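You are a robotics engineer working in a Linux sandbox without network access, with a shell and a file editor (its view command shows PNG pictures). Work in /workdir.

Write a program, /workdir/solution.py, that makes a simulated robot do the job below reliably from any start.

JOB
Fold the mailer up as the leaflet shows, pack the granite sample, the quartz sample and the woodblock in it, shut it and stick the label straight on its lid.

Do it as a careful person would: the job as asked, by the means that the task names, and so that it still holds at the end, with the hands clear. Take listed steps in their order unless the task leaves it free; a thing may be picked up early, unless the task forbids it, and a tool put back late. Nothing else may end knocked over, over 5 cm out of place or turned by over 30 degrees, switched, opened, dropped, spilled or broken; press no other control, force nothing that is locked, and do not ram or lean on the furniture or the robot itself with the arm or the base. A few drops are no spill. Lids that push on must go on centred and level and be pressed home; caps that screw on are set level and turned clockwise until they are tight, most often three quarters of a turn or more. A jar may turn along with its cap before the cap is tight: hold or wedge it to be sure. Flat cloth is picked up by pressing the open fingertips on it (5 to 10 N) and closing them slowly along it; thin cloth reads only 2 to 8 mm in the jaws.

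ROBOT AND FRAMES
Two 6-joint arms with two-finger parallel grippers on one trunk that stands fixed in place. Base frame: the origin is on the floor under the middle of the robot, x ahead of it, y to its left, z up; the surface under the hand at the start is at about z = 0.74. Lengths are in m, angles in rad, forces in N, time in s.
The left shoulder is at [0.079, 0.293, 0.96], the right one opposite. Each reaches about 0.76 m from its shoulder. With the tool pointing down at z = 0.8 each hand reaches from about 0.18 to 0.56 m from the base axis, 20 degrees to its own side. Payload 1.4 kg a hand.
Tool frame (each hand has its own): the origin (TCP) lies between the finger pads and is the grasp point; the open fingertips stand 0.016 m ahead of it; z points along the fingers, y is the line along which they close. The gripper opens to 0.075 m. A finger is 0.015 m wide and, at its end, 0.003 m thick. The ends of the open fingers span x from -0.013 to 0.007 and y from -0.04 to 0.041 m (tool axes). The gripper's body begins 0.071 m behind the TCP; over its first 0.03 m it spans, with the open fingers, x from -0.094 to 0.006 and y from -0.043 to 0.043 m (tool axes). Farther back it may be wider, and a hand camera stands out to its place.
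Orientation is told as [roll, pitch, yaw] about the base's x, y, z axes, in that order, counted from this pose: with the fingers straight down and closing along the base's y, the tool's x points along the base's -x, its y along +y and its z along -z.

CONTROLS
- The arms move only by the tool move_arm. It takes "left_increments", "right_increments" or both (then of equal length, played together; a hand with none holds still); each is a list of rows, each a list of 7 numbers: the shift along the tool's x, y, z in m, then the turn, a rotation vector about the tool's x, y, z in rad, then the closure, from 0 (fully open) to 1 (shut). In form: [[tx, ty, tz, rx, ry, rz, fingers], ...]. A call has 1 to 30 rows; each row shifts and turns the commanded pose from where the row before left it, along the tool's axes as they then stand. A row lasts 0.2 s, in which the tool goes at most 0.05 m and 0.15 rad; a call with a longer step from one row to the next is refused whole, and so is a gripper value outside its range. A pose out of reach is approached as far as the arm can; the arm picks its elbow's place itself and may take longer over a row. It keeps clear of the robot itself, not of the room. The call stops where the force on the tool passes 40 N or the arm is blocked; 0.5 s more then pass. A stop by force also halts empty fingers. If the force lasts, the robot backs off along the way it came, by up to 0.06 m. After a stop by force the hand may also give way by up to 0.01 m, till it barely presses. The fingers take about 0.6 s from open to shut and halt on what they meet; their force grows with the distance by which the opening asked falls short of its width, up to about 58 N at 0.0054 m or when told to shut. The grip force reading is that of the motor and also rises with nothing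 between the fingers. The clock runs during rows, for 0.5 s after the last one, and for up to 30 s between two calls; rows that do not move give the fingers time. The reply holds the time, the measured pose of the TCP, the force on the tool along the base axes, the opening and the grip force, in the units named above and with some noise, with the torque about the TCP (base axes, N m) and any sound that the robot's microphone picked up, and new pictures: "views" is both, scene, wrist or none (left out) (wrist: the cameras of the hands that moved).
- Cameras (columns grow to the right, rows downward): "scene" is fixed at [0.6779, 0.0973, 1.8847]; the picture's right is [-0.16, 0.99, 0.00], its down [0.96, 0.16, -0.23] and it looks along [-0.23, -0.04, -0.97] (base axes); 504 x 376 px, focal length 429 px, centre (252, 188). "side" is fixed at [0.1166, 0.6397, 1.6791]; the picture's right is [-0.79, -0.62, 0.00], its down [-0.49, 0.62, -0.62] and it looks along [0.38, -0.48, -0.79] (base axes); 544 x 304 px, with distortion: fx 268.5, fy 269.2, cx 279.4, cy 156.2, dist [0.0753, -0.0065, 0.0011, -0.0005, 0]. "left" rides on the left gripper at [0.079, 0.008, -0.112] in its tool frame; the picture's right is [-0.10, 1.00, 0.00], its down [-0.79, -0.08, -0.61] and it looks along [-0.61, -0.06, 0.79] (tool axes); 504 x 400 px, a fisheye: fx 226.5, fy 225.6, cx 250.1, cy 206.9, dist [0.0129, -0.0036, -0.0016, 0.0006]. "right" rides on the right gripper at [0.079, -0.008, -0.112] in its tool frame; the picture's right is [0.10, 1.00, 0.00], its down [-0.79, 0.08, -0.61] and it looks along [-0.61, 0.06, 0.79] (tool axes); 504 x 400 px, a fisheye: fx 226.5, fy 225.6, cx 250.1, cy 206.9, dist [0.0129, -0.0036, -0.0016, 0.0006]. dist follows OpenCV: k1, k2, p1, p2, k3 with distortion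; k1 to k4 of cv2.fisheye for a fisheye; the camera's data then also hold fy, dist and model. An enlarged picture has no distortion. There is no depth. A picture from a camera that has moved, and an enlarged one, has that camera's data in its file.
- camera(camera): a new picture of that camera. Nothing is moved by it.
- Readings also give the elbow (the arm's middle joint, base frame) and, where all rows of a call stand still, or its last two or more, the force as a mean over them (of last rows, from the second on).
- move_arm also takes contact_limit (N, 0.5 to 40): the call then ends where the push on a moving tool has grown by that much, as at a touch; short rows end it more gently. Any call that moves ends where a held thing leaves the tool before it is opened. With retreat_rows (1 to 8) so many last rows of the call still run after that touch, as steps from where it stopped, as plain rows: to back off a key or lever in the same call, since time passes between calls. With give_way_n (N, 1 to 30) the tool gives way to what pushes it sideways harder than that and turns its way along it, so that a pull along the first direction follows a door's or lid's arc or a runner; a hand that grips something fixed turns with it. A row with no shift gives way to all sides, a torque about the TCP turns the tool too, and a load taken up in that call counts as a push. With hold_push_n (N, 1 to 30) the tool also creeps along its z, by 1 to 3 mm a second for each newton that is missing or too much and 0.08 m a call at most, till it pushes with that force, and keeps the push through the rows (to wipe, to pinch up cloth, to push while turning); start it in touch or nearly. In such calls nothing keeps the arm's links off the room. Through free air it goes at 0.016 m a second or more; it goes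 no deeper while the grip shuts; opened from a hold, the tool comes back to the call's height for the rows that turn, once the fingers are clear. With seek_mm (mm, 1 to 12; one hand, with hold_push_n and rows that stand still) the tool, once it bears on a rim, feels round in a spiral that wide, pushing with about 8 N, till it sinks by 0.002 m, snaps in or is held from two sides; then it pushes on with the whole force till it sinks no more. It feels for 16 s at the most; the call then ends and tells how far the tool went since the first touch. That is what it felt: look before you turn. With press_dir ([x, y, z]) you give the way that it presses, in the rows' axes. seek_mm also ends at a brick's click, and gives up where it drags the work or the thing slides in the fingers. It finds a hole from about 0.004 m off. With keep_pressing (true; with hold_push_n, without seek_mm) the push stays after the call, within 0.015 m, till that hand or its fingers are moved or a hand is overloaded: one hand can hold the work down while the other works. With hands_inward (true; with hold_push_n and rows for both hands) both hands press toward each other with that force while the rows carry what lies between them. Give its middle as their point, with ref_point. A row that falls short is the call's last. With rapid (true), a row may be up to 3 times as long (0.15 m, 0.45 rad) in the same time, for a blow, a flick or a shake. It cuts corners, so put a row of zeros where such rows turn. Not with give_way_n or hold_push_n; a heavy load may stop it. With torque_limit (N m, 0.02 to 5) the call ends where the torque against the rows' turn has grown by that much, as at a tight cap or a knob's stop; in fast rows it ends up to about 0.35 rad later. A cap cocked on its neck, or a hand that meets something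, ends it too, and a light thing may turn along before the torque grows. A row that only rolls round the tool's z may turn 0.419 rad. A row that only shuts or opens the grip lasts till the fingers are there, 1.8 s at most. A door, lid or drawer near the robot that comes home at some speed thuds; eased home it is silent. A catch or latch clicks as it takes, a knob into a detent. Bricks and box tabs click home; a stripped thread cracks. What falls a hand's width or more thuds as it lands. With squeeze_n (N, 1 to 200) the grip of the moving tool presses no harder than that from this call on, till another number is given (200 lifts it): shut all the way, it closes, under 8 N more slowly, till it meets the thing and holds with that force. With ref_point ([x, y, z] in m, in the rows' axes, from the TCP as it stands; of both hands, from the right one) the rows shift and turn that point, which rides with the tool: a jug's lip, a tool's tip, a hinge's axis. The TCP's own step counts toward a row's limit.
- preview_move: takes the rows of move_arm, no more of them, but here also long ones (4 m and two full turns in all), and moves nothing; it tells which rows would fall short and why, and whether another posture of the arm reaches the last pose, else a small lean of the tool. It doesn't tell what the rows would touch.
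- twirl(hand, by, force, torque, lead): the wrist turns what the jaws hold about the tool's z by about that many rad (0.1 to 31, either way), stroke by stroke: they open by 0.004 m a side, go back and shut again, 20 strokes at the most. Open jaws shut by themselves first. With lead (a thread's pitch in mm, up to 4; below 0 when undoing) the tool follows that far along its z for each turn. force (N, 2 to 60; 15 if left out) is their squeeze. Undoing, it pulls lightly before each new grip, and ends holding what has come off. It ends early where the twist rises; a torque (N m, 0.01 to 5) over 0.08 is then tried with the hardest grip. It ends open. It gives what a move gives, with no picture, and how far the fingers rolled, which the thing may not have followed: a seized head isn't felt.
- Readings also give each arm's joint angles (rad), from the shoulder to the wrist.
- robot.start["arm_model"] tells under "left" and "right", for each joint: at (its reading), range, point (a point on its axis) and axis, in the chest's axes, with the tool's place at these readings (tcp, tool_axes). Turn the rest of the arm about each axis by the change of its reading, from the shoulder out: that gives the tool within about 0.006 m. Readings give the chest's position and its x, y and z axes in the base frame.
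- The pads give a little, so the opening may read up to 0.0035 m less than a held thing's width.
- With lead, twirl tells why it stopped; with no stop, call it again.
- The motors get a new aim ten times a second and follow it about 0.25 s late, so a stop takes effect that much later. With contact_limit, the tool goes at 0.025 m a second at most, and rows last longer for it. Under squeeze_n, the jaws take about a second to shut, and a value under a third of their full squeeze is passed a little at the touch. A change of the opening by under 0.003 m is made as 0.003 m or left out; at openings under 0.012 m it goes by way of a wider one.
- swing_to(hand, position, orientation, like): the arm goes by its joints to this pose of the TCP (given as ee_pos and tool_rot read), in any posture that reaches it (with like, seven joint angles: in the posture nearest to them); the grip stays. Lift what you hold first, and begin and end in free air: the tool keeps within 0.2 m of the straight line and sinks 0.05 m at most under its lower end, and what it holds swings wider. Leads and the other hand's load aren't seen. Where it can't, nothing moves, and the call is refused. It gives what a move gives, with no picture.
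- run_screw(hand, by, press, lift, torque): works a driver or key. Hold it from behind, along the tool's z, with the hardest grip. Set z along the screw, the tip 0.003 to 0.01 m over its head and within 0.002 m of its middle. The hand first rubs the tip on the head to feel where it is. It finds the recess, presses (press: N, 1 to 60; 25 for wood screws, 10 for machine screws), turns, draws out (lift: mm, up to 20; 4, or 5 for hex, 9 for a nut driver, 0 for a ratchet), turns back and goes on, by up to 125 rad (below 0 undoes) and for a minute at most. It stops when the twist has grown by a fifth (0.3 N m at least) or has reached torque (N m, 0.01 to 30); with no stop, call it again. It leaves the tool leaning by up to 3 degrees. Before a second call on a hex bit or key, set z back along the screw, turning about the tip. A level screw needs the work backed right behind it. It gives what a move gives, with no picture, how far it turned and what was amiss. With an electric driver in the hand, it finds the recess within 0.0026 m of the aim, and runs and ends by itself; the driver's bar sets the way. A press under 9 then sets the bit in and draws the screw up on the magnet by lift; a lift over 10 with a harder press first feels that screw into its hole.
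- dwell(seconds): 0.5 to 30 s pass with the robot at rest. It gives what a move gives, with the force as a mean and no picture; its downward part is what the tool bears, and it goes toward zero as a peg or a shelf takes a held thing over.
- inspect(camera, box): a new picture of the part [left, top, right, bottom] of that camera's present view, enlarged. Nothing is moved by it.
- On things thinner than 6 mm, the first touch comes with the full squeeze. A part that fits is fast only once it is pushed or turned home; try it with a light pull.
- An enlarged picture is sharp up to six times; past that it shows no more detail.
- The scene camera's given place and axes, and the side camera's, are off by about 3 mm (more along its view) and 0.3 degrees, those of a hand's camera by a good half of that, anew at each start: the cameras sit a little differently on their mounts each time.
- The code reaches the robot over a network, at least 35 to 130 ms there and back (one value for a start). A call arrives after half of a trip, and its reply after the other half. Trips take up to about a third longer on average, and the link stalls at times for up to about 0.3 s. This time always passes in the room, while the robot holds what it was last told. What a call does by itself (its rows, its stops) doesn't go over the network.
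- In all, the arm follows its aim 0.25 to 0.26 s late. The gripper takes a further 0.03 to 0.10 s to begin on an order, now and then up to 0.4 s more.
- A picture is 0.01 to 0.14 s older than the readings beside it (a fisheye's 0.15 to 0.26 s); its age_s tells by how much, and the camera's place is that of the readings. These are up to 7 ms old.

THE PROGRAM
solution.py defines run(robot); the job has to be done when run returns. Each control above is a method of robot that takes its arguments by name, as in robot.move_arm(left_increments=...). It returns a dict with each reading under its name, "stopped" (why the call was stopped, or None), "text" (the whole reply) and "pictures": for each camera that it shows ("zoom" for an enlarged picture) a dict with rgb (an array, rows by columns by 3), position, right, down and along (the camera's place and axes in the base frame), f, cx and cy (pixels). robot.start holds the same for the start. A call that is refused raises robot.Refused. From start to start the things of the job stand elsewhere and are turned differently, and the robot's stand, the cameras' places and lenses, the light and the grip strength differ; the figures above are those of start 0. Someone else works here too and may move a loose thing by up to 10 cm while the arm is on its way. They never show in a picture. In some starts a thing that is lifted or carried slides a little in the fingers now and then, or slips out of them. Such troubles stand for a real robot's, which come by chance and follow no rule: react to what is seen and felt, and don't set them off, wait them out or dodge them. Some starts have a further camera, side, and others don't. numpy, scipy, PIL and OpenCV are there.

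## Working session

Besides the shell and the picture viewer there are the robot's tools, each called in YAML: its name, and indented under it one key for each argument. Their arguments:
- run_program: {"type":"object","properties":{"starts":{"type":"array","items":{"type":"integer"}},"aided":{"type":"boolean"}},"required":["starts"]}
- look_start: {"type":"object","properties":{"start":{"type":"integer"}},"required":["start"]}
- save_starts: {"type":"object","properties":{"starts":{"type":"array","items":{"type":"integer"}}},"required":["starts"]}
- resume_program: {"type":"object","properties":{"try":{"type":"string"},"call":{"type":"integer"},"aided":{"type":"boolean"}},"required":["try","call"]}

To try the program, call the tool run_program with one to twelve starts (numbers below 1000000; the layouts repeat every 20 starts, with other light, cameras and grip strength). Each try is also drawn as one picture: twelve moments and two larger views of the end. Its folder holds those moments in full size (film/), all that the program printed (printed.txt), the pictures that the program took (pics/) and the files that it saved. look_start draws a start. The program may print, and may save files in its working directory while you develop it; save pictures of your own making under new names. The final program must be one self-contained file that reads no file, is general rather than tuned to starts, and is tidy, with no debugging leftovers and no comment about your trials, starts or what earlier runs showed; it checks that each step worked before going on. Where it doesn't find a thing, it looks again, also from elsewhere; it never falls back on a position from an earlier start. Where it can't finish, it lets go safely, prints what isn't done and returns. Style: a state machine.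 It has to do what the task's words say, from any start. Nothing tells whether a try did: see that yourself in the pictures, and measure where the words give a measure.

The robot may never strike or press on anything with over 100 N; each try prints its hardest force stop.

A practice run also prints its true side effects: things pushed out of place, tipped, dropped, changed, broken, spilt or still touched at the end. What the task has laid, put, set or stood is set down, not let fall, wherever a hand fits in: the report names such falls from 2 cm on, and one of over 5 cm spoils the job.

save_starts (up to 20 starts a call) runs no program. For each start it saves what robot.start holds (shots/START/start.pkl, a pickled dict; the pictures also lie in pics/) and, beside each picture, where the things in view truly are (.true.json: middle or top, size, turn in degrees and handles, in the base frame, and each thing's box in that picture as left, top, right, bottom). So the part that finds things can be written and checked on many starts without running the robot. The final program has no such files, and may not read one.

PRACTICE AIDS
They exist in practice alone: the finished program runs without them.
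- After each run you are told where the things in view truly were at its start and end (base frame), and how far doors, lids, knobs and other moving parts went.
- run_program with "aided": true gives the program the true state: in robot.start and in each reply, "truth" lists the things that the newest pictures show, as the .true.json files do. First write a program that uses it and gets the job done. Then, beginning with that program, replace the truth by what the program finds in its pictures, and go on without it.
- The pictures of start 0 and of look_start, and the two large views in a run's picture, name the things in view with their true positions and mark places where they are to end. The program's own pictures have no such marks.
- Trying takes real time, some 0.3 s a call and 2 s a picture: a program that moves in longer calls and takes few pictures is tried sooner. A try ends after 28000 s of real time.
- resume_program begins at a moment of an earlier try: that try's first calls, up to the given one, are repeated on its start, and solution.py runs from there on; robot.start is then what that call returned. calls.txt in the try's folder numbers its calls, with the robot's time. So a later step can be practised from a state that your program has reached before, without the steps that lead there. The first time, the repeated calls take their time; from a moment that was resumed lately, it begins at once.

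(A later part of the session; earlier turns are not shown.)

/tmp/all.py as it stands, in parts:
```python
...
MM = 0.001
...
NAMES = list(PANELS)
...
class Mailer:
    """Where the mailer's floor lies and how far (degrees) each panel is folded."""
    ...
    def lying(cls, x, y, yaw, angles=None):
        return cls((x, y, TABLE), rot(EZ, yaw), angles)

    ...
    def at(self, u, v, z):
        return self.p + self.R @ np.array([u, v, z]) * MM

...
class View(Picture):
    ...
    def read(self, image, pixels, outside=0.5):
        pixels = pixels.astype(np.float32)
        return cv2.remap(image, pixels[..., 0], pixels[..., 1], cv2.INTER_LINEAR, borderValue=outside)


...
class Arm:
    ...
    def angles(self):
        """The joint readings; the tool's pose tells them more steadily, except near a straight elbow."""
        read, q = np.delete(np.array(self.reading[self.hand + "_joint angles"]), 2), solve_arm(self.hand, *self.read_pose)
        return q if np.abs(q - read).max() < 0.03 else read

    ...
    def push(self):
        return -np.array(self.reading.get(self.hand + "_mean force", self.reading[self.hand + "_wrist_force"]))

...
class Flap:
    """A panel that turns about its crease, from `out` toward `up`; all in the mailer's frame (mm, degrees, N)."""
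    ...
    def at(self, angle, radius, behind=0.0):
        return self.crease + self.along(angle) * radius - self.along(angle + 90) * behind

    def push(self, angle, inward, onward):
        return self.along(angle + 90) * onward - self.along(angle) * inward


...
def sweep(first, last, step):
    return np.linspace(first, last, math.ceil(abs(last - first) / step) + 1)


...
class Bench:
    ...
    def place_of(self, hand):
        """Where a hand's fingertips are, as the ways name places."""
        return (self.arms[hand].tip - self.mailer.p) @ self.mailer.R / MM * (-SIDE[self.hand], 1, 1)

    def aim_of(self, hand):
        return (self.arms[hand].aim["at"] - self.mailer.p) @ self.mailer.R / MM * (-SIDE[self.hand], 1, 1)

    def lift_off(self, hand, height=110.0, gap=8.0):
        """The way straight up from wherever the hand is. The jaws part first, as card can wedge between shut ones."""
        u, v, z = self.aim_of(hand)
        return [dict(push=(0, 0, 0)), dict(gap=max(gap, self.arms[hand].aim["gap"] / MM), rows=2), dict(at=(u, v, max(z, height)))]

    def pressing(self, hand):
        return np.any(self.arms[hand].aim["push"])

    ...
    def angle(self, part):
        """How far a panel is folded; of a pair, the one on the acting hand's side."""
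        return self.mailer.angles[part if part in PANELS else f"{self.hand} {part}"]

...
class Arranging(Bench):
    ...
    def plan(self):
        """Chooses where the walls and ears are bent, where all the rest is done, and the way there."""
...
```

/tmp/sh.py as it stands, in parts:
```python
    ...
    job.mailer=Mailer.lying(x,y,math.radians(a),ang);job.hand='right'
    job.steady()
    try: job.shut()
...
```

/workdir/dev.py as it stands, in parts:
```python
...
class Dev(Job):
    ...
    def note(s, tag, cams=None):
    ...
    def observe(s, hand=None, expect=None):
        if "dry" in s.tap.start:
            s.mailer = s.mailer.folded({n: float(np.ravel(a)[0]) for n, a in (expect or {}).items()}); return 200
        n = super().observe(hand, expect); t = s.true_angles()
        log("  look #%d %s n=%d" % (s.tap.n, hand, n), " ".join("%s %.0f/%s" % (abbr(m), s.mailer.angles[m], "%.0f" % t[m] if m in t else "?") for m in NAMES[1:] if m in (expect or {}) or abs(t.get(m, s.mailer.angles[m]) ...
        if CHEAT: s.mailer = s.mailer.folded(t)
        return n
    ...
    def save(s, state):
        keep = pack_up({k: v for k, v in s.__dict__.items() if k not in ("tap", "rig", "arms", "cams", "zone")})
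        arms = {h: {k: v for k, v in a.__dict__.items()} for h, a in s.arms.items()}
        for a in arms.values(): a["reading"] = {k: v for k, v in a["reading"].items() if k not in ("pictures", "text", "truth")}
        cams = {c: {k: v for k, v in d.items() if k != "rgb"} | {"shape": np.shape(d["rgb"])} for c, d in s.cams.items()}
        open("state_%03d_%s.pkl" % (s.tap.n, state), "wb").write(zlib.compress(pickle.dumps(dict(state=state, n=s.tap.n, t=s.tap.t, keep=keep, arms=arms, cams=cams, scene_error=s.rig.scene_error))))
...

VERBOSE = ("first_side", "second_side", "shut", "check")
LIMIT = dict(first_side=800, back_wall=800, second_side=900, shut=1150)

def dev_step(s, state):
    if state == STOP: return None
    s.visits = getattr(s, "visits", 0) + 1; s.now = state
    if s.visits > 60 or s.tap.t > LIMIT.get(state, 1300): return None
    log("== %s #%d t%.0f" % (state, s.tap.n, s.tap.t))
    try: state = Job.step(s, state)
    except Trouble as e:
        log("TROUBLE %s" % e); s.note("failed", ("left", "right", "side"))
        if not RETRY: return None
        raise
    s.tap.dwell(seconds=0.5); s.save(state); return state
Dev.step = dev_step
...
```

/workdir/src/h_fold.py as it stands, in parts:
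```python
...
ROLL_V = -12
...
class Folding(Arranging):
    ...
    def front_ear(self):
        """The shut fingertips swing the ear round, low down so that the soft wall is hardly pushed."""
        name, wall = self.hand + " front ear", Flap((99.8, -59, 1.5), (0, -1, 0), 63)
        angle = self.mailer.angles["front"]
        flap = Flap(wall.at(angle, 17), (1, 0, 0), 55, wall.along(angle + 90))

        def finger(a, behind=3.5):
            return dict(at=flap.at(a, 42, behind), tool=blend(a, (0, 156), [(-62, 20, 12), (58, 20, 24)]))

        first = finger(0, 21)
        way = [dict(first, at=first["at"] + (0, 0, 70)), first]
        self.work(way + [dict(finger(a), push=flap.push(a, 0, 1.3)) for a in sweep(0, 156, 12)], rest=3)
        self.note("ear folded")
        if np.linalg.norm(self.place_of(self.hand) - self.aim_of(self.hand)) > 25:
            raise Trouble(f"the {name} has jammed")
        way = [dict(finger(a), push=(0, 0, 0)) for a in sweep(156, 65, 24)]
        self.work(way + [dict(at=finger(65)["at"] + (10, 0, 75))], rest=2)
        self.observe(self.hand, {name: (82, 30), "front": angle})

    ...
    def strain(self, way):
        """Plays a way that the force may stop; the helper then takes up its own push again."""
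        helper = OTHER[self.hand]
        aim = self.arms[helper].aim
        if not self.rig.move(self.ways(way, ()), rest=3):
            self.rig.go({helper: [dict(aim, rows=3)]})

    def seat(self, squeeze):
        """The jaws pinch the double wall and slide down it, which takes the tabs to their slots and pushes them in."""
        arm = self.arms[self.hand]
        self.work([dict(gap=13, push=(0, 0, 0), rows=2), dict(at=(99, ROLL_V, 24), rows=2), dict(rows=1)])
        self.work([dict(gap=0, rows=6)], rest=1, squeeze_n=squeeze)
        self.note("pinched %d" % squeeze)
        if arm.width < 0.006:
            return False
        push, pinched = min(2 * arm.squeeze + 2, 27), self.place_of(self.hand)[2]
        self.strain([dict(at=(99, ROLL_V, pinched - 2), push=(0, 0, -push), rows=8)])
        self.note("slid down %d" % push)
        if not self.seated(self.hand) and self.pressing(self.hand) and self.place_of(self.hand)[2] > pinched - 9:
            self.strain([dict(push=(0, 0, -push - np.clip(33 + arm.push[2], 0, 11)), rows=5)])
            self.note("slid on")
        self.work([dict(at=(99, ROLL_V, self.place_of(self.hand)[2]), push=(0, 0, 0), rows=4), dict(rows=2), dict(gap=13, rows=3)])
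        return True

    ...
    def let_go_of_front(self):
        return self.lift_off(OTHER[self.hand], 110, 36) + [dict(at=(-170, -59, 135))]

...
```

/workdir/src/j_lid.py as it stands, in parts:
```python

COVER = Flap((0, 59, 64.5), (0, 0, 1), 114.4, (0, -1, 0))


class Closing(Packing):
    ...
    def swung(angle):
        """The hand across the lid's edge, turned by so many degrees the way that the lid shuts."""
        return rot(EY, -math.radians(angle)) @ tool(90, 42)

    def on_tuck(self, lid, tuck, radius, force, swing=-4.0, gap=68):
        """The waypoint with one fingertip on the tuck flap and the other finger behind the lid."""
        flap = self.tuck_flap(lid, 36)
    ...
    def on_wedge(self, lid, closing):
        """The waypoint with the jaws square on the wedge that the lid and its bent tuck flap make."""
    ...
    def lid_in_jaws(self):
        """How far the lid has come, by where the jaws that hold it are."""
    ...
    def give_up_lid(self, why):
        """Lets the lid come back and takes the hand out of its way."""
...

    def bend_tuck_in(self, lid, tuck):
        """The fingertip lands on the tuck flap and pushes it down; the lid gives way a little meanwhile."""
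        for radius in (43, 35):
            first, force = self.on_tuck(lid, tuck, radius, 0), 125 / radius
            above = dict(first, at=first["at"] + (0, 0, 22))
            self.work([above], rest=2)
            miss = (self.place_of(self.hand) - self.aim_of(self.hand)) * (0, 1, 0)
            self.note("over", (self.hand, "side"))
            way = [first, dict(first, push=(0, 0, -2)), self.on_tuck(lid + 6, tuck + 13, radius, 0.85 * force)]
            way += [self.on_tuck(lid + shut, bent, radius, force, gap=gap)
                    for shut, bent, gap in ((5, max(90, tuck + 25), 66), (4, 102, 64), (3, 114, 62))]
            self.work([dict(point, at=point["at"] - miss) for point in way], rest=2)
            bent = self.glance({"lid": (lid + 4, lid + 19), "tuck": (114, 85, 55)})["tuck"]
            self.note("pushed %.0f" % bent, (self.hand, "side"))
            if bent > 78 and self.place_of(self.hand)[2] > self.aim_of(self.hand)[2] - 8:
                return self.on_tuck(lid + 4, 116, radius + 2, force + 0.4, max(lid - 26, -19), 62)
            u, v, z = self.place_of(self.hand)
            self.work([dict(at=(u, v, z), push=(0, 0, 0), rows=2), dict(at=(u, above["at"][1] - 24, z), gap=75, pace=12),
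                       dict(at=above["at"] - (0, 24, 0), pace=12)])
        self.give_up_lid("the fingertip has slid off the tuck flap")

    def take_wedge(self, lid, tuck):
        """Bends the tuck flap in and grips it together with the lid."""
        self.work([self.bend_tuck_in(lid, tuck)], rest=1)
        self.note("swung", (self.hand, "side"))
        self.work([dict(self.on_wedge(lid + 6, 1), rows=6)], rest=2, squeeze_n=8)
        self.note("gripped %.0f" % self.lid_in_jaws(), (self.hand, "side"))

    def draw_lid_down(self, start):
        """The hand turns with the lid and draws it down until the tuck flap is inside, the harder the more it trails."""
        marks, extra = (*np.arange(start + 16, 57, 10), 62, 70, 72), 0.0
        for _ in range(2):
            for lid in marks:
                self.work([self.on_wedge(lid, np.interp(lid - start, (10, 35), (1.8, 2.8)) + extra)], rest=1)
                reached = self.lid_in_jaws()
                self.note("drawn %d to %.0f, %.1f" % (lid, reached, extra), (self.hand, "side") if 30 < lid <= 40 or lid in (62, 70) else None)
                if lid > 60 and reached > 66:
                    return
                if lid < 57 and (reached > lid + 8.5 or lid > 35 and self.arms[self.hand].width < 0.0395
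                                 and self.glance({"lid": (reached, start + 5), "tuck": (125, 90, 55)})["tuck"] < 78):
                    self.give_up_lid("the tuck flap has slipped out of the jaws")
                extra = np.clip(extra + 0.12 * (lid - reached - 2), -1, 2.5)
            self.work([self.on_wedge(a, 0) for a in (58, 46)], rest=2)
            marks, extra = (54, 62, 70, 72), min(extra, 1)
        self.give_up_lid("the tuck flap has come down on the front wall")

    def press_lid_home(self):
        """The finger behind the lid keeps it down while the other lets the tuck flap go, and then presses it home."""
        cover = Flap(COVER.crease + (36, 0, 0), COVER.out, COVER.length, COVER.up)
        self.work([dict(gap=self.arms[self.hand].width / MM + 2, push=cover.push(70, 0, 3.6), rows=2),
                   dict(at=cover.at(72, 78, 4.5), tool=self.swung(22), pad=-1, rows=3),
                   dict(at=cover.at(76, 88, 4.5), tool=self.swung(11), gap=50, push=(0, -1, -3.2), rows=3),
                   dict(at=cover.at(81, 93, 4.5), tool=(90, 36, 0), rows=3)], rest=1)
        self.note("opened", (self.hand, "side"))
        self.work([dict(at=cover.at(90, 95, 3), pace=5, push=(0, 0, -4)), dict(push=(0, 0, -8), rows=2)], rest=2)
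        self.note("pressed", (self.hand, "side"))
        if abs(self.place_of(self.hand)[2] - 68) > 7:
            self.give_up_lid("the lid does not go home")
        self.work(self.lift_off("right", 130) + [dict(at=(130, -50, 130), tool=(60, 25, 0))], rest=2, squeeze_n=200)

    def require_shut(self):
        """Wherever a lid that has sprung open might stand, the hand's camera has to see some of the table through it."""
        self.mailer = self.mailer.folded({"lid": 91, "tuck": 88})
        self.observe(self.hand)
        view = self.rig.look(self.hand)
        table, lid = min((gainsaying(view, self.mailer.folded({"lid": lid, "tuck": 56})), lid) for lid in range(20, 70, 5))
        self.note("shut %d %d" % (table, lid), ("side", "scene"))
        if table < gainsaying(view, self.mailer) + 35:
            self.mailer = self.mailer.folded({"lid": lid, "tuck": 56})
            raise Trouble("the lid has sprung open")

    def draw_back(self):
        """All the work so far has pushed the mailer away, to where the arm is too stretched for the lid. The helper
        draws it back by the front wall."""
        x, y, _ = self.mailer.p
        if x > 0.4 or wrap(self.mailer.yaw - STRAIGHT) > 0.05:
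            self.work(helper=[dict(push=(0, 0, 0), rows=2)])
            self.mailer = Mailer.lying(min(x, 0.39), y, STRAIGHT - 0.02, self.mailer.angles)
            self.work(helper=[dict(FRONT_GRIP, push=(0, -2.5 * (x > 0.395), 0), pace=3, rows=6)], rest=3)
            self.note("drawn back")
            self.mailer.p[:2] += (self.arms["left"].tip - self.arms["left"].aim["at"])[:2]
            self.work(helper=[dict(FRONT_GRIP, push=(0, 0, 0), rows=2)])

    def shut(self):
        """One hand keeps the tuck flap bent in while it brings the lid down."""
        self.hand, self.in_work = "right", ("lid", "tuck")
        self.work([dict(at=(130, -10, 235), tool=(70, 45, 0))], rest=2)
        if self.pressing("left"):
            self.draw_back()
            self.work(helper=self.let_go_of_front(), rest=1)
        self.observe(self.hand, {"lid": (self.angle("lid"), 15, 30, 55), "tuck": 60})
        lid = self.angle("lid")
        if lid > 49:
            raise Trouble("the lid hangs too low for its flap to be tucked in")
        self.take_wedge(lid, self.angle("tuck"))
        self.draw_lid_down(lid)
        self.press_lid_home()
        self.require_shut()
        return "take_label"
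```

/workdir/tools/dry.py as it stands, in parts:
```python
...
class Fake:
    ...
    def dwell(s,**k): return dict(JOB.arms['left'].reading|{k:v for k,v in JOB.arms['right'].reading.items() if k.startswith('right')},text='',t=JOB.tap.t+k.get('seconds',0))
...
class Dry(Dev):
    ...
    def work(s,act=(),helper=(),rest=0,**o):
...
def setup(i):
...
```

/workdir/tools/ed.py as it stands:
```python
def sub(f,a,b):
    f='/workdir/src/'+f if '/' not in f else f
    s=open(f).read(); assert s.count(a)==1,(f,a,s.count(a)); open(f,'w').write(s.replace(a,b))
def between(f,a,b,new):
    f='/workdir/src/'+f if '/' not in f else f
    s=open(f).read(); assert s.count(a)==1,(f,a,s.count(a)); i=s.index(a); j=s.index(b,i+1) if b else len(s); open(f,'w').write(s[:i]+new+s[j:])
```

```bash
cd /workdir; for s in 160 161 162 164 166 167 168 169 170 171 173 179; do echo "--- $s"; awk '/^== shut/{p=1} /^== take_label/{p=0} p' runs/066_start$s/log.txt | grep -v TEXT | sed -E 's/ (fron|back|lfe|lbe|lo|lt|li|rfe|rbe|ro|rt|ri|lw|rw)=[-0-9]+//g; s/pose err.*//' | cut -c1-150 | head -${1:-16}; done | head -230
```

```text
--- 160
== shut #427 t907
drawn back #431 t913 r [130  15 236] d[-2  0  1] F[0 0 0] w29.9/0 l [-64 -59  48] d[ -1 -10  -5] F[ 0 -2  0] w2.5/58 | tuck=59 | 
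  look #434 right n=206 lid -6/-5 tuck 60/59 lt 90/85 li 90/94 lw 93/97 rt 90/80 
over #436 t920 r [ 36  36 230] d[-1 -1  1] F[-1  2  1] w67.7/0 | lid=-5 tuck=59 | 
pushed 55 #440 t924 r [ 36  25 168] d[-2 -3  5] F[-1  1 -5] w61.9/0 | lid=4 tuck=108 | 
over #444 t931 r [ 36  43 225] d[-3 -3  1] F[-1  1  1] w67.7/0 | lid=2 tuck=63 | 
pushed 96 #448 t936 r [ 36  34 170] d[ 1  0 10] F[-2  2 -8] w61.9/1 | lid=4 tuck=96 | 
swung #451 t940 r [ 36  28 168] d[-4  4 11] F[-1  2 -5] w61.9/1 | lid=5 tuck=96 | 
gripped 8 #454 t942 r [ 36  40 150] d[ -5 -17  12] F[ 0 -1 -5] w39.6/1 | lid=18 tuck=100 | 
drawn 10 to 21, 0.0 #457 t944 r [ 36  26 145] d[ -4 -23   5] F[ 0  1 -4] w40.0/2 | lid=29 tuck=93 | 
TROUBLE the tuck flap has slipped out of the jaws
failed #459 t947 r [ 36  10 240] d[-2 -3  0] F[ 1 -3 -1] w71.6/0 | lid=12 tuck=63 | 
  look #465 None n=357 tuck 52/63 lt 90/86 li 90/94 lw 93/97 
== shut #465 t955
  look #467 right n=199 lid 15/12 tuck 62/63 lw 93/97 rt 90/80 ri 90/99 
over #469 t963 r [ 36 -11 211] d[ 0 -3 -1] F[-1  1  0] w67.7/0 | lid=12 tuck=63 | 
--- 161
== shut #399 t861
drawn back #403 t868 r [129  -3 235] d[ 0 -1  0] F[0 0 0] w30.2/0 l [-64 -59  48] d[-2 -8 -3] F[ 0 -1  0] w2.6/53 | lid=-1 | 
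  look #408 right n=126 lid -2/-1 tuck 60/56 lt 90/83 li 90/96 rt 90/81 
over #410 t879 r [ 36  27 228] d[-1 -2  4] F[-1  2  0] w68.1/0 | lid=-1 tuck=56 | 
pushed 85 #414 t884 r [ 36  20 165] d[-2 -2  3] F[ 1  1 -3] w62.1/1 | lid=2 tuck=114 | 
swung #417 t889 r [ 36  14 162] d[-3  6  4] F[ 2 -2 -4] w62.3/1 | lid=3 tuck=116 | 
gripped 6 #420 t891 r [ 36  35 149] d[-2 -3 -1] F[ 0 -1 -3] w37.3/3 | lid=6 tuck=131 | 
drawn 14 to 12, 0.0 #423 t893 r [ 36  21 143] d[-1  3  1] F[-1 -1 -3] w37.2/3 | lid=11 tuck=131 | 
drawn 24 to 20, 0.0 #425 t894 r [ 36   8 135] d[-2  5  4] F[ 0 -2 -5] w37.1/2 | lid=21 tuck=131 | 
drawn 34 to 30, 0.3 #427 t896 r [ 36  -4 125] d[-2  3  5] F[-1 -1 -5] w37.2/3 | lid=31 tuck=131 | 
drawn 44 to 41, 0.5 #430 t898 r [ 36 -13 113] d[-2  1  5] F[-1  0 -5] w37.3/3 | lid=43 tuck=131 | 
TROUBLE the tuck flap has slipped out of the jaws
failed #433 t903 r [ 36   7 240] d[0 0 0] F[-1  2  1] w72.4/0 | lid=19 tuck=75 | 
  look #439 None n=259 tuck 60/75 lt 90/83 li 90/96 
== shut #439 t912
  look #443 right n=176 lid 23/19 tuck 74/75 rt 90/82 ri 90/98 
--- 162
== shut #343 t757
drawn back #347 t763 r [130  11 236] d[1 1 0] F[0 1 0] w30.1/0 l [-64 -59  48] d[ -3 -10  -3] F[ 0 -2  0] w2.6/56 | lid=-4 | 
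  look #350 right n=204 lid -5/-4 tuck 60/58 lt 90/81 li 90/99 rt 90/82 
over #352 t769 r [ 36  33 229] d[0 1 2] F[-1  1  1] w68.2/0 | lid=-4 tuck=58 | 
pushed 110 #356 t774 r [ 36  21 167] d[-1  0  6] F[ 0  2 -5] w62.4/0 | lid=4 tuck=109 | 
swung #359 t778 r [ 36  19 164] d[-1  4  8] F[ 0  2 -4] w62.4/1 | lid=4 tuck=111 | 
gripped 6 #362 t780 r [ 36  39 150] d[ -2 -10   7] F[ 1 -1 -4] w39.7/1 | lid=10 tuck=116 | 
drawn 11 to 10, 0.0 #365 t782 r [ 36  24 145] d[-2 -2  8] F[ 0 -1 -6] w36.2/3 | lid=12 tuck=121 | 
drawn 21 to 20, -0.1 #367 t784 r [ 36  11 138] d[-3 -2  9] F[ 0 -1 -6] w36.2/2 | lid=22 tuck=121 | 
drawn 31 to 30, -0.1 #369 t785 r [ 36  -1 128] d[-3 -4  8] F[-1  1 -7] w36.5/3 | lid=33 tuck=121 | 
drawn 41 to 40, -0.2 #372 t786 r [ 36 -11 117] d[-2 -5  6] F[-1  2 -7] w36.5/3 | lid=44 tuck=122 | 
drawn 51 to 53, -0.3 #375 t791 r [ 36 -19 104] d[-1 -7  1] F[-2  4 -5] w36.5/3 | lid=57 tuck=123 | 
drawn 62 to 62, -0.7 #378 t796 r [ 36 -25  89] d[-1 -1  0] F[-1  2 -3] w36.5/3 | lid=69 tuck=122 | 
drawn 70 to 70, -0.9 #381 t797 r [ 36 -28  77] d[-1  0  0] F[ 1  1 -3] w36.5/3 | lid=77 tuck=122 | 
opened #384 t800 r [ 36 -32  83] d[ 5 -3 -8] F[ 0  0 -2] w50.6/0 | lid=86 tuck=94 | 
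pressed #387 t803 r [ 36 -36  68] d[5 2 1] F[ -2   1 -13] w50.2/0 | lid=91 tuck=88 | 
--- 164
== shut #390 t824
drawn back #394 t830 r [130  13 235] d[0 2 1] F[0 0 0] w30.1/0 l [-64 -59  48] d[-2 -8 -4] F[ 0 -1  0] w2.4/59 | lid=-1 | 
  look #397 right n=184 lid -4/-1 tuck 60/55 lt 90/83 li 90/96 lw 93/96 rt 90/82 
over #399 t837 r [ 36  31 229] d[-1  2  3] F[-1  1  1] w67.9/0 | lid=-1 tuck=55 | 
pushed 112 #403 t842 r [ 36  18 166] d[ 0 -1  2] F[ 0  1 -4] w61.9/1 | lid=4 tuck=109 | 
swung #406 t846 r [ 36  17 163] d[0 4 2] F[-1  1 -3] w61.9/1 | lid=3 tuck=113 | 
gripped 5 #409 t849 r [ 36  37 149] d[-1 -4  1] F[ 0 -1 -3] w37.1/2 | lid=7 tuck=126 | 
drawn 12 to 9, 0.0 #412 t850 r [ 36  23 144] d[0 4 4] F[ 0 -1 -5] w37.4/3 | lid=11 tuck=126 | 
drawn 22 to 18, 0.2 #414 t852 r [ 36  10 137] d[-1  5  5] F[ 0 -2 -6] w37.4/3 | lid=21 tuck=126 | 
drawn 32 to 29, 0.5 #416 t853 r [ 36  -2 127] d[-2  2  5] F[ 0 -1 -6] w37.4/3 | lid=32 tuck=125 | 
drawn 42 to 43, 0.7 #419 t855 r [ 36 -12 115] d[-1 -4  1] F[-1  1 -5] w37.4/4 | lid=47 tuck=123 | 
drawn 52 to 55, 0.3 #422 t859 r [ 36 -20 102] d[ 0 -5 -2] F[ 1  0 -2] w37.4/4 | lid=60 tuck=122 | 
drawn 62 to 66, -0.2 #425 t863 r [ 36 -25  89] d[ 0 -5 -5] F[ 1  3 -4] w37.4/4 | lid=70 tuck=121 | 
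drawn 70 to 72, -0.9 #428 t864 r [ 36 -28  77] d[ 1 -3 -3] F[-2  4 -4] w36.7/0 | lid=77 tuck=122 | 
opened #431 t868 r [ 36 -32  83] d[ 5 -3 -6] F[ 0 -1 -1] w50.4/0 | lid=84 tuck=95 | 
pressed #434 t870 r [ 36 -36  68] d[ 3  1 -1] F[ -1   0 -11] w50.4/0 | lid=91 tuck=88 | 
--- 166
== shut #454 t963
  look #459 right n=174 lid 1/-1 tuck 60/55 lt 90/81 li 90/99 rt 90/83 
over #461 t973 r [ 36  21 226] d[0 1 2] F[-1  1  1] w67.8/0 | tuck=55 | 
pushed 117 #465 t978 r [ 36  12 163] d[ 1  1 -1] F[-1  1 -4] w62.2/1 | lid=5 tuck=119 | 
swung #468 t983 r [ 36  10 160] d[1 5 1] F[-1  2 -3] w62.2/1 | lid=4 tuck=122 | 
gripped 8 #473 t988 r [ 36  31 147] d[ 2 -2 -3] F[-1  2 -3] w38.1/2 | lid=5 tuck=133 | 
drawn 16 to 14, 0.0 #477 t991 r [ 36  17 141] d[2 5 0] F[ 0 -2 -5] w38.2/3 | lid=12 tuck=133 | 
drawn 26 to 23, 0.1 #479 t992 r [ 36   5 133] d[2 5 1] F[ 0 -2 -4] w38.2/3 | lid=22 tuck=133 | 
drawn 36 to 33, 0.3 #481 t994 r [ 36  -7 122] d[2 5 3] F[-1 -2 -5] w38.2/3 | lid=33 tuck=133 | 
drawn 46 to 45, 0.5 #485 t999 r [ 36 -16 110] d[1 2 2] F[ 0  0 -5] w38.2/3 | lid=45 tuck=134 | 
drawn 56 to 55, 0.5 #488 t1003 r [ 36 -22  97] d[2 2 1] F[ 1 -1 -3] w38.2/4 | lid=58 tuck=133 | 
drawn 62 to 64, 0.4 #491 t1006 r [ 36 -25  89] d[ 3  0 -3] F[ 0  0 -4] w38.2/4 | lid=67 tuck=132 | 
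drawn 70 to 71, -0.1 #494 t1008 r [ 36 -28  77] d[ 3  1 -2] F[ 0  0 -4] w38.2/3 | lid=76 tuck=132 | 
opened #497 t1012 r [ 36 -32  83] d[ 5 -4 -7] F[-1  1 -2] w49.8/0 | lid=85 tuck=94 | 
pressed #500 t1014 r [ 36 -36  68] d[4 1 1] F[ -2   0 -13] w49.6/0 | lid=91 tuck=88 | 
  look #505 right n=224 lt 90/81 li 90/99 rt 90/83 ri 90/96 
--- 167
== shut #388 t844
drawn back #392 t850 r [130  12 235] d[-1  1  1] F[0 0 0] w30.0/0 l [-64 -59  48] d[-3 -9 -3] F[ 0 -2  0] w2.7/58 | tuck=60 | 
  look #395 right n=163 lid -8/-7 tuck 60/60 lt 90/86 li 90/93 rt 90/81 
over #397 t858 r [ 36  42 230] d[0 1 1] F[-1  3  1] w67.8/0 | lid=-7 tuck=60 | 
pushed 110 #401 t863 r [ 36  27 169] d[0 0 1] F[ 0  1 -4] w62.1/1 | lid=-0 tuck=112 | 
swung #404 t867 r [ 36  25 166] d[-1  1  3] F[-1  4 -3] w62.1/1 | lid=-1 tuck=112 | 
gripped 6 #407 t870 r [ 36  44 151] d[ -2 -13   2] F[ 0  1 -3] w39.5/1 | lid=7 tuck=118 | 
drawn 7 to 10, 0.0 #410 t872 r [ 36  29 147] d[-3 -4  3] F[ 0 -1 -4] w36.5/3 | lid=10 tuck=124 | 
drawn 17 to 17, -0.4 #412 t874 r [ 36  15 140] d[-3 -1  5] F[ 0 -1 -6] w36.5/2 | lid=17 tuck=124 | 
drawn 27 to 26, -0.5 #414 t876 r [ 36   3 132] d[-3 -1  6] F[ 0 -1 -6] w36.5/2 | lid=27 tuck=124 | 
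drawn 37 to 37, -0.5 #416 t877 r [ 36  -8 121] d[-2 -3  5] F[-1  1 -7] w36.5/3 | lid=38 tuck=125 | 
drawn 47 to 49, -0.6 #420 t881 r [ 36 -17 108] d[-1 -5  1] F[-1  3 -6] w36.7/3 | lid=51 tuck=127 | 
drawn 62 to 61, -0.9 #423 t886 r [ 36 -25  89] d[-1  0  1] F[ 0  3 -3] w36.5/3 | lid=66 tuck=128 | 
drawn 70 to 69, -1.0 #426 t887 r [ 36 -28  77] d[-1  1  2] F[ 1  2 -3] w36.7/2 | lid=74 tuck=127 | 
opened #429 t891 r [ 36 -32  83] d[ 3  4 -4] F[-1 -1 -2] w50.0/1 | lid=82 tuck=97 | 
pressed #432 t893 r [ 36 -36  68] d[2 6 0] F[ -1   0 -12] w49.8/0 | lid=91 tuck=88 | 
--- 168
== shut #341 t750
drawn back #345 t756 r [130  15 235] d[-1  0  0] F[0 1 0] w30.1/0 l [-64 -59  48] d[ -1 -11  -2] F[ 0 -1  1] w2.5/50 | lid=-1 | 
  look #348 right n=206 lid -4/-1 tuck 60/56 lt 90/82 li 90/97 rt 90/83 
over #350 t763 r [ 36  32 229] d[-2 -1  0] F[-1  2  1] w68.0/0 | lid=-1 tuck=56 | 
pushed 109 #354 t768 r [ 36  22 166] d[-4 -3  3] F[ 0  2 -4] w62.2/0 | lid=4 tuck=110 | 
swung #357 t770 r [ 36  18 164] d[-3  4  4] F[-1  1 -4] w62.3/1 | lid=3 tuck=112 | 
gripped 5 #360 t772 r [ 36  38 149] d[-3 -5  1] F[ 1 -1 -3] w38.1/3 | lid=7 tuck=125 | 
drawn 12 to 9, 0.0 #365 t777 r [ 36  24 144] d[-4  3  6] F[ 1 -2 -4] w38.2/3 | lid=10 tuck=124 | 
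drawn 22 to 19, 0.1 #368 t779 r [ 36  10 137] d[-4  2  7] F[ 0 -1 -6] w38.2/3 | lid=21 tuck=124 | 
drawn 32 to 30, 0.3 #370 t780 r [ 36  -2 127] d[-5 -1  7] F[ 0  0 -6] w38.2/4 | lid=32 tuck=124 | 
drawn 42 to 43, 0.3 #373 t782 r [ 36 -12 116] d[-3 -5  1] F[ 1  0 -6] w38.2/3 | lid=48 tuck=122 | 
drawn 52 to 55, -0.0 #376 t786 r [ 36 -20 103] d[-3 -7 -1] F[ 1  1 -4] w38.2/4 | lid=60 tuck=121 | 
drawn 62 to 65, -0.6 #379 t791 r [ 36 -25  89] d[-2 -7 -3] F[ 0  3 -4] w38.2/3 | lid=71 tuck=121 | 
drawn 70 to 68, -1.0 #384 t795 r [ 36 -28  77] d[-3 -1  3] F[ 0  3 -4] w37.9/2 | lid=75 tuck=116 | 
opened #388 t799 r [ 36 -32  83] d[  9  -7 -12] F[ 0  0 -1] w50.2/0 | lid=89 tuck=91 | 
pressed #391 t802 r [ 36 -36  68] d[ 7 -2  2] F[ -3   2 -16] w50.0/0 | lid=91 tuck=88 | 
--- 169
== shut #425 t921
drawn back #429 t928 r [130  19 235] d[0 0 1] F[0 0 0] w30.2/0 l [-64 -59  48] d[-2 -9 -2] F[ 0 -1  0] w2.5/55 | lid=-1 | 
  look #434 right n=215 lid -2/-1 tuck 60/54 lt 90/83 li 90/97 rt 90/86 
over #436 t936 r [ 36  28 228] d[ 1 -1  1] F[-1  2  1] w68.3/0 | lid=-1 tuck=54 | 
pushed 55 #440 t941 r [ 36  19 165] d[ 0 -1  3] F[ 0  1 -4] w62.7/1 | lid=3 tuck=111 | 
over #444 t947 r [ 36  34 224] d[ 1 -1  0] F[-1  2  1] w68.6/0 | lid=2 tuck=64 | 
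pushed 116 #448 t951 r [ 36  26 169] d[ 1 -1 -1] F[ 0  1 -4] w62.7/0 | lid=2 tuck=116 | 
swung #451 t953 r [ 36  22 166] d[1 6 1] F[-1  1 -4] w62.7/1 | lid=1 tuck=117 | 
gripped 5 #456 t958 r [ 36  35 149] d[ 1 -2  0] F[ 0 -2 -3] w37.2/2 | lid=6 tuck=128 | 
drawn 13 to 11, 0.0 #460 t961 r [ 36  21 143] d[1 4 3] F[ 0 -3 -4] w37.5/2 | lid=11 tuck=129 | 
drawn 23 to 20, 0.1 #462 t962 r [ 36   8 135] d[0 4 4] F[ 0 -2 -5] w37.5/3 | lid=21 tuck=129 | 
drawn 33 to 31, 0.3 #464 t964 r [ 36  -4 126] d[0 2 5] F[-1  0 -6] w37.5/4 | lid=32 tuck=129 | 
drawn 43 to 44, 0.4 #467 t965 r [ 36 -13 114] d[ 0 -2  2] F[ 0  1 -5] w37.5/3 | lid=46 tuck=128 | 
drawn 53 to 56, 0.2 #470 t969 r [ 36 -21 100] d[ 1 -4 -2] F[ 0  0 -4] w37.5/4 | lid=60 tuck=127 | 
drawn 62 to 66, -0.2 #473 t973 r [ 36 -25  89] d[ 2 -5 -5] F[-1  1 -5] w37.5/3 | lid=71 tuck=126 | 
drawn 70 to 73, -0.9 #476 t975 r [ 36 -28  77] d[ 2 -4 -4] F[-1  3 -4] w37.0/1 | lid=78 tuck=126 | 
--- 170
== shut #407 t858
drawn back #411 t865 r [129   3 235] d[-1  0  0] F[0 0 0] w30.1/0 l [-64 -59  48] d[ -2 -11  -3] F[ 0 -1  0] w2.5/53 | lid=-1 | 
  look #416 right n=194 lid -3/-1 tuck 60/56 lt 90/84 li 90/95 rt 90/82 
over #418 t873 r [ 36  29 228] d[-2 -1  0] F[-1  2  0] w68.2/0 | lid=-1 tuck=56 | 
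pushed 105 #422 t878 r [ 36  20 166] d[-2 -2  6] F[-1  2 -4] w62.3/1 | lid=4 tuck=104 | 
swung #425 t882 r [ 36  16 163] d[-2  3  6] F[ 0  2 -4] w62.3/1 | lid=5 tuck=110 | 
gripped 7 #430 t888 r [ 36  36 149] d[-3 -8  2] F[ 0  3 -2] w37.8/2 | lid=6 tuck=123 | 
drawn 13 to 11, 0.0 #434 t890 r [ 36  22 144] d[-3  1  5] F[ 1 -2 -5] w37.8/3 | lid=12 tuck=123 | 
drawn 23 to 21, -0.0 #436 t892 r [ 36   9 136] d[-3  0  6] F[ 0 -1 -5] w37.8/2 | lid=21 tuck=123 | 
drawn 33 to 31, 0.0 #438 t893 r [ 36  -3 126] d[-3 -2  7] F[ 0  0 -5] w38.1/4 | lid=32 tuck=124 | 
drawn 43 to 42, 0.1 #441 t895 r [ 36 -13 115] d[-2 -3  3] F[-1  1 -4] w38.1/3 | lid=44 tuck=126 | 
drawn 53 to 54, -0.1 #444 t899 r [ 36 -20 101] d[-2 -5  1] F[ 0  2 -5] w37.8/4 | lid=57 tuck=126 | 
drawn 62 to 64, -0.4 #447 t902 r [ 36 -25  89] d[-1 -6 -3] F[ 0  2 -4] w37.8/3 | lid=69 tuck=125 | 
drawn 70 to 72, -0.9 #450 t904 r [ 36 -28  77] d[ 0 -3 -2] F[ 1  2 -2] w37.8/2 | lid=77 tuck=124 | 
opened #453 t907 r [ 36 -32  83] d[ 7 -6 -9] F[ 0  0 -1] w50.2/0 | lid=86 tuck=93 | 
pressed #456 t910 r [ 36 -36  68] d[ 4 -2 -1] F[  0   0 -11] w49.9/0 | lid=91 tuck=88 | 
--- 171
== shut #353 t774
drawn back #357 t780 r [130  17 236] d[0 0 2] F[0 0 0] w29.9/0 l [-64 -59  48] d[ 0 -5 -1] F[ 0 -2  0] w2.4/50 | tuck=54 | 
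  look #362 right n=210 lid -2/-1 tuck 60/54 lt 90/86 li 90/94 rt 90/82 
over #364 t789 r [ 36  27 228] d[-1  0  3] F[-1  2  1] w68.0/0 | lid=-1 tuck=54 | 
pushed 110 #368 t794 r [ 36  17 165] d[-3  0  8] F[ 0  1 -5] w62.2/1 | lid=4 tuck=107 | 
swung #371 t798 r [ 36  15 162] d[-3  2  7] F[-1  5 -3] w62.2/1 | lid=4 tuck=113 | 
gripped 7 #374 t800 r [ 36  35 149] d[-3 -7  3] F[ 0 -1 -4] w37.4/2 | lid=8 tuck=125 | 
drawn 14 to 12, 0.0 #377 t802 r [ 36  21 143] d[-4  0  6] F[ 0 -2 -4] w37.4/3 | lid=13 tuck=125 | 
drawn 24 to 22, -0.1 #379 t804 r [ 36   8 135] d[-4 -1  7] F[ 0 -1 -6] w37.4/2 | lid=23 tuck=125 | 
drawn 34 to 32, -0.1 #381 t805 r [ 36  -4 125] d[-4 -3  7] F[ 0  1 -5] w37.4/2 | lid=33 tuck=125 | 
drawn 44 to 42, -0.0 #384 t807 r [ 36 -13 114] d[-4 -4  6] F[-2  1 -7] w37.7/4 | lid=44 tuck=125 | 
drawn 54 to 52, -0.0 #387 t811 r [ 36 -21 100] d[-4 -4  4] F[ 0  2 -6] w37.7/3 | lid=57 tuck=126 | 
drawn 62 to 64, -0.1 #390 t816 r [ 36 -25  89] d[-3 -6 -1] F[ 1  1 -4] w37.7/3 | lid=69 tuck=124 | 
drawn 70 to 72, -0.5 #393 t817 r [ 36 -28  77] d[-3 -6 -2] F[ 1  3 -3] w37.7/3 | lid=77 tuck=124 | 
opened #396 t820 r [ 36 -32  83] d[ 2 -2 -4] F[ 0  0 -2] w50.7/0 | lid=84 tuck=95 | 
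pressed #399 t823 r [ 36 -36  67] d[1 1 1] F[ -1   0 -11] w50.3/0 | lid=91 tuck=88 | 
--- 173
== shut #411 t847
drawn back #415 t853 r [130  15 236] d[-1  1  1] F[0 0 0] w29.8/0 l [-64 -59  48] d[ -1 -10  -1] F[ 0 -2  0] w2.4/57 | tuck=55 | 
  look #420 right n=195 lid -2/-1 tuck 60/55 lt 90/82 li 90/98 rt 90/80 
over #422 t861 r [ 36  27 228] d[ 0 -1  0] F[-1  1  0] w67.4/0 | lid=-1 tuck=55 | 
pushed 106 #426 t866 r [ 36  18 165] d[-1  0  7] F[-1  2 -5] w61.9/1 | lid=5 tuck=107 | 
swung #429 t871 r [ 36  14 162] d[-1  4  8] F[-2  3 -5] w61.9/1 | lid=5 tuck=109 | 
gripped 9 #432 t873 r [ 36  35 148] d[ -3 -10   6] F[ 1 -2 -5] w39.1/1 | lid=13 tuck=114 | 
drawn 14 to 16, 0.0 #435 t875 r [ 36  20 143] d[-2 -7  6] F[-1  2 -4] w38.4/2 | lid=16 tuck=118 | 
drawn 24 to 25, -0.5 #437 t877 r [ 36   7 135] d[-2 -6  6] F[-2  0 -5] w38.4/2 | lid=26 tuck=118 | 
drawn 34 to 34, -0.8 #439 t878 r [ 36  -4 125] d[-2 -7  6] F[-1  1 -6] w38.4/3 | lid=37 tuck=118 | 
drawn 44 to 43, -1.0 #444 t882 r [ 36 -14 113] d[-3  1  3] F[-1  2 -4] w38.4/2 | lid=44 tuck=130 | 
drawn 54 to 51, -1.0 #448 t888 r [ 36 -21 100] d[-2  2  4] F[ 0  0 -4] w37.9/3 | lid=54 tuck=132 | 
drawn 62 to 60, -0.9 #451 t892 r [ 36 -25  89] d[-4 -1  3] F[ 1  3 -5] w37.9/3 | lid=63 tuck=132 | 
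drawn 70 to 67, -0.9 #454 t893 r [ 36 -28  77] d[-1  3  3] F[ 1  1 -3] w37.9/3 | lid=72 tuck=132 | 
opened #457 t896 r [ 36 -32  83] d[ 4  5 -5] F[ 0 -2 -2] w49.9/0 | lid=84 tuck=95 | 
pressed #460 t899 r [ 36 -36  68] d[4 7 2] F[ -2   0 -13] w49.9/0 | lid=91 tuck=88 | 
--- 179
== shut #418 t896
drawn back #422 t903 r [128  -9 235] d[-1  1  0] F[0 0 0] w30.0/0 l [-64 -59  48] d[ -1 -10  -3] F[ 0 -1  0] w2.7/51 | lid=-3 | 
  look #425 right n=146 lid -1/-3 tuck 60/57 lt 90/82 li 90/98 rt 90/81 
over #427 t911 r [ 36  25 227] d[0 2 3] F[-1  1  0] w67.8/0 | lid=-3 tuck=57 | 
pushed 118 #431 t916 r [ 36  14 164] d[ 0 -1 -4] F[ 0  1 -2] w62.1/0 | tuck=118 | 
swung #434 t921 r [ 36  13 161] d[ 0  4 -3] F[ 0  2 -2] w62.1/0 | lid=-2 tuck=120 | 
gripped 4 #437 t923 r [ 36  34 148] d[ 1  3 -4] F[ 1 -2 -2] w38.4/3 | lid=2 tuck=134 | 
drawn 15 to 10, 0.0 #440 t925 r [ 36  19 142] d[ 0  8 -1] F[ 0 -3 -3] w38.7/3 | lid=7 tuck=134 | 
drawn 25 to 20, 0.3 #442 t926 r [ 36   6 134] d[-1  7  3] F[ 1 -2 -4] w38.4/3 | lid=17 tuck=134 | 
drawn 35 to 29, 0.7 #444 t928 r [ 36  -5 124] d[-1  6  6] F[ 0 -1 -5] w38.7/4 | lid=27 tuck=134 | 
drawn 45 to 41, 1.2 #448 t933 r [ 36 -14 112] d[-2  2  5] F[-1  1 -5] w38.7/3 | lid=40 tuck=133 | 
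drawn 55 to 55, 1.3 #451 t937 r [ 36 -21  99] d[-1 -3  2] F[ 1  1 -4] w38.7/3 | lid=57 tuck=132 | 
drawn 62 to 66, 1.2 #454 t941 r [ 36 -25  89] d[ 0 -5 -5] F[ 2  0 -4] w38.7/3 | lid=72 tuck=130 | 
drawn 70 to 72, 0.5 #457 t943 r [ 36 -28  77] d[ 1 -3 -3] F[-1  2 -6] w38.1/1 | lid=80 tuck=130 | 
opened #460 t947 r [ 36 -32  83] d[ 3  1 -4] F[ 0  0 -2] w50.4/0 | lid=84 tuck=95 | 
pressed #463 t949 r [ 36 -36  67] d[1 4 2] F[ -1   0 -11] w50.1/0 | lid=91 tuck=88 | 
```

```bash
cd /workdir; cat > /tmp/e1.py <<'EOF'
exec(open('/workdir/tools/ed.py').read())
f='j_lid.py'
sub(f,'''COVER = Flap((0, 59, 64.5), (0, 0, 1), 114.4, (0, -1, 0))
''','''COVER = Flap((0, 59, 64.5), (0, 0, 1), 114.4, (0, -1, 0))
COVER_AT_HAND = Flap(COVER.crease + (36, 0, 0), COVER.out, COVER.length, COVER.up)
''')
between(f,'    def bend_tuck_in(self, lid, tuck):','    def take_wedge','''    def bend_tuck_in(self, lid, tuck):
        """The fingertip lands on the tuck flap and pushes it down, the harder the more it trails; the lid gives way a little."""
        for radius in (45, 39):
            first, force = self.on_tuck(lid, tuck, radius, 0), 128 / radius
            above = dict(first, at=first["at"] + (0, 0, 22))
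            self.work([above], rest=2)
            miss = (self.place_of(self.hand) - self.aim_of(self.hand)) * (0, 1, 0)
            self.note("over", (self.hand, "side"))
            way = [first, dict(first, push=(0, 0, -2)), self.on_tuck(lid + 6, tuck + 13, radius, 0.85 * force)]
            way += [self.on_tuck(lid + shut, bent, radius, force, gap=gap)
                    for shut, bent, gap in ((5, max(90, tuck + 25), 66), (4, 102, 64), (3, 114, 62))]
            self.work([dict(point, at=point["at"] - miss) for point in way], rest=2)
            self.note("pushed", (self.hand, "side"))
            u, v, z = self.place_of(self.hand)
            lag = z - self.aim_of(self.hand)[2]
            if lag > -8:
                force += 0.4 + 0.25 * np.clip(lag, 0, 8)
                return self.work([self.on_tuck(lid + 4, 119, radius + 1, force, max(lid - 26, -19), 62)], rest=1)
            self.work([dict(at=(u, v, z), push=(0, 0, 0), rows=2), dict(at=(u, above["at"][1] - 24, z), gap=75, pace=12),
                       dict(at=above["at"] - (0, 24, 0), pace=12)])
        self.give_up_lid("the fingertip has slid off the tuck flap")

''')
sub(f,'''        self.work([self.bend_tuck_in(lid, tuck)], rest=1)
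''','''        self.bend_tuck_in(lid, tuck)
''')
between(f,'    def draw_lid_down(self, start):','    def require_shut','''    def draw_lid_down(self, start):
        """The hand turns with the lid and draws it down until the tuck flap is inside, the harder the more it trails."""
        marks, extra, slack = (*np.arange(start + 16, 57, 10), 62, 70, 72), 0.0, 0
        for _ in range(2):
            for lid in marks:
                self.work([self.on_wedge(lid, np.interp(lid - start, (10, 35), (1.8, 2.8)) + extra)], rest=1)
                reached = self.lid_in_jaws()
                slack = slack + 1 if self.arms[self.hand].squeeze < 1.2 else 0
                self.note("drawn %d to %.0f, %.1f, %.1f" % (lid, reached, extra, self.arms[self.hand].squeeze), (self.hand, "side"))
                if lid > 60 and reached > (60 if lid == marks[-1] else 66):
                    return
                if lid < 57 and (reached > lid + 8.5 or slack == 2):
                    self.give_up_lid("the tuck flap has slipped out of the jaws")
                extra = np.clip(extra + 0.12 * (lid - reached - 2), -1, 2.5)
            self.work([self.on_wedge(a, 0) for a in (58, 46)], rest=2)
            marks, extra = (54, 62, 70, 72), min(extra, 1)
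        self.give_up_lid("the tuck flap has come down on the front wall")

    def let_tuck_go(self):
        """The finger behind the lid keeps it down while the other comes out from under it."""
        cover = COVER_AT_HAND
        self.work([dict(gap=self.arms[self.hand].width / MM + 2, push=cover.push(70, 0, 3.6), rows=2),
                   dict(at=cover.at(72, 78, 4.5), tool=self.swung(22), pad=-1, rows=3),
                   dict(at=cover.at(76, 88, 4.5), tool=self.swung(11), gap=50, push=(0, -1, -3.2), rows=3),
                   dict(at=cover.at(81, 93, 4.5), tool=(90, 36, 0), rows=3)], rest=1)
        self.note("opened", (self.hand, "side"))

    def push_lid_down(self, start):
        """A lid that hangs low has its tuck flap inside already; the shut fingertips bring it down from above."""
        cover, start = COVER_AT_HAND, min(start, 58) - 12
        first = cover.at(start, 90, 4.5)
        way = [dict(at=(*first[:2], 215), tool=(90, 36, 0), gap=0, pad=0), dict(at=first, pace=15)]
        self.work(way + [dict(at=cover.at(a, 90, 4.5), push=cover.push(a, 0, 3), rows=2) for a in sweep(start + 8, 81, 7)], rest=1)
        self.note("pushed down", (self.hand, "side"))

    def press_lid_home(self):
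        self.work([dict(at=COVER_AT_HAND.at(90, 95, 3), pace=5, push=(0, 0, -4)), dict(push=(0, 0, -8), rows=2)], rest=2)
        self.note("pressed", (self.hand, "side"))
        if abs(self.place_of(self.hand)[2] - 68) > 7:
            self.give_up_lid("the lid does not go home")
        self.work(self.lift_off("right", 130) + [dict(at=(130, -50, 130), tool=(60, 25, 0))], rest=2, squeeze_n=200)

''')
sub(f,'Mailer.lying(min(x, 0.39), y','Mailer.lying(min(x, 0.392), y')
sub(f,'push=(0, -2.5 * (x > 0.395), 0)','push=(0, -1.6 * (x > 0.396), 0)')
between(f,'''        self.work([dict(at=(130, -10, 235), tool=(70, 45, 0))], rest=2)''',None,'''        outlook = [dict(at=(130, -10, 235), tool=(70, 45, 0))]
        self.work(outlook, rest=2)
        if self.pressing("left"):
            self.draw_back()
            self.work(outlook, self.let_go_of_front(), rest=1)
        lids, tucks = ((15, 30, 48, 64), (60, 100)) if self.attempt else ((15, 30), 60)
        self.observe(self.hand, {"lid": (self.angle("lid"), *lids), "tuck": tucks})
        lid = self.angle("lid")
        if lid > 53:
            self.push_lid_down(lid)
        else:
            self.take_wedge(lid, min(self.angle("tuck"), 80))
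            self.draw_lid_down(lid)
            self.let_tuck_go()
        self.press_lid_home()
        self.require_shut()
        return "take_label"
''')
f='h_fold.py'
sub(f,'''        angle = self.mailer.angles["front"]
        flap = Flap(wall.at''','''        angle = min(self.mailer.angles["front"], 88)
        flap = Flap(wall.at''')
sub(f,'''        self.work([dict(gap=13, push=(0, 0, 0), rows=2), dict(at=(99, ROLL_V, 24), rows=2), dict(rows=1)])
''','''        self.strain([dict(gap=13, push=(0, 0, 0), rows=2), dict(at=(99, ROLL_V, 24), rows=2)])
''')
sub('./dev.py','VERBOSE = ("first_side", "second_side", "shut", "check")','VERBOSE = ("check",)')
sub('./dev.py','LIMIT = dict(first_side=800, back_wall=800, second_side=900, shut=1150)','LIMIT = dict(first_side=900, back_wall=900, second_side=1000, shut=1250)')
sub('./dev.py','LIMIT.get(state, 1300)','LIMIT.get(state, 1400)')
sub('./dev.py','    s.tap.dwell(seconds=0.5); s.save(state); return state','    s.save(state); return state')
EOF
python3 /tmp/e1.py && python3 tools/build.py && sed -i 's/^    job.steady()/    job.steady()/' /tmp/sh.py && cat > /tmp/sh2.py <<'EOF'
import sys
sys.argv=['x']
exec(open('/workdir/tools/dry.py').read().split("if __name__==")[0])
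LIM.update({'m':6,'h':45,'b':25,'c':20}); STRIDE=1
Dry.require_shut=lambda s: None
for x,y,a,T in [(0.395,0.06,-90,True),(0.415,0.10,-86,False),(0.38,0.10,-96,False)]:
    TOUCH=T
    job=setup(14);job.plan();print('--',x,y,a)
    ang=dict.fromkeys(NAMES[1:],89.5);ang.update({'lid':64,'tuck':103,'left wing':94,'right wing':94})
    job.mailer=Mailer.lying(x,y,math.radians(a),ang);job.hand='right';job.attempt=1
    try: job.shut()
    except Trouble as e: print('TROUBLE',e)
EOF
(timeout 200 python3 /tmp/sh.py > /tmp/o1.txt 2>&1 &) ; timeout 200 python3 /tmp/sh2.py; sleep 8; cat /tmp/o1.txt
```

```text
-- 0.395 0.06 -90
   push_lid_down:2227<shut:2272 r n=21 r:lid=-6@19 r:tuck=-3@19
   press_lid_home:2231<shut:2277 r n=8 r:lid=-10@2 r:tuck=-11@3
   press_lid_home:2235<shut:2277 r n=14 r:lid=-10@2 r:tuck=-11@0
-- 0.415 0.1 -86
-- 0.38 0.1 -96
-- 0.395 0.06 -90
   steady:1944 r n=11 l:fron=-2@8
   steady:1946 r n=3 l:fron=-2@0
   shut:2267 r n=12 l:fron=-2@0
   bend_tuck_in:2177<take_wedge:2190 r n=20 r:tuck=-1@17
   bend_tuck_in:2183<take_wedge:2190 r n=4 r:tuck=-0@2
   take_wedge:2192<shut:2274 r n=8 r:tuck=-3@3 r:lid=-3@5
   draw_lid_down:2200<shut:2275 r n=4 r:lid=-3@2 r:tuck=-4@1
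   draw_lid_down:2200<shut:2275 r n=4 r:lid=-3@2 r:tuck=-3@0
   give_up_lid:2162<draw_lid_down:2207 r n=10 r:lid=-1@0 r:tuck=-1@0
TROUBLE the tuck flap has slipped out of the jaws
-- 0.415 0.1 -86
TROUBLE the tuck flap has slipped out of the jaws
-- 0.385 -0.02 -93
TROUBLE the tuck flap has slipped out of the jaws
-- 0.42 0.03 -84
TROUBLE the tuck flap has slipped out of the jaws
-- 0.38 0.1 -96
TROUBLE the tuck flap has slipped out of the jaws
```

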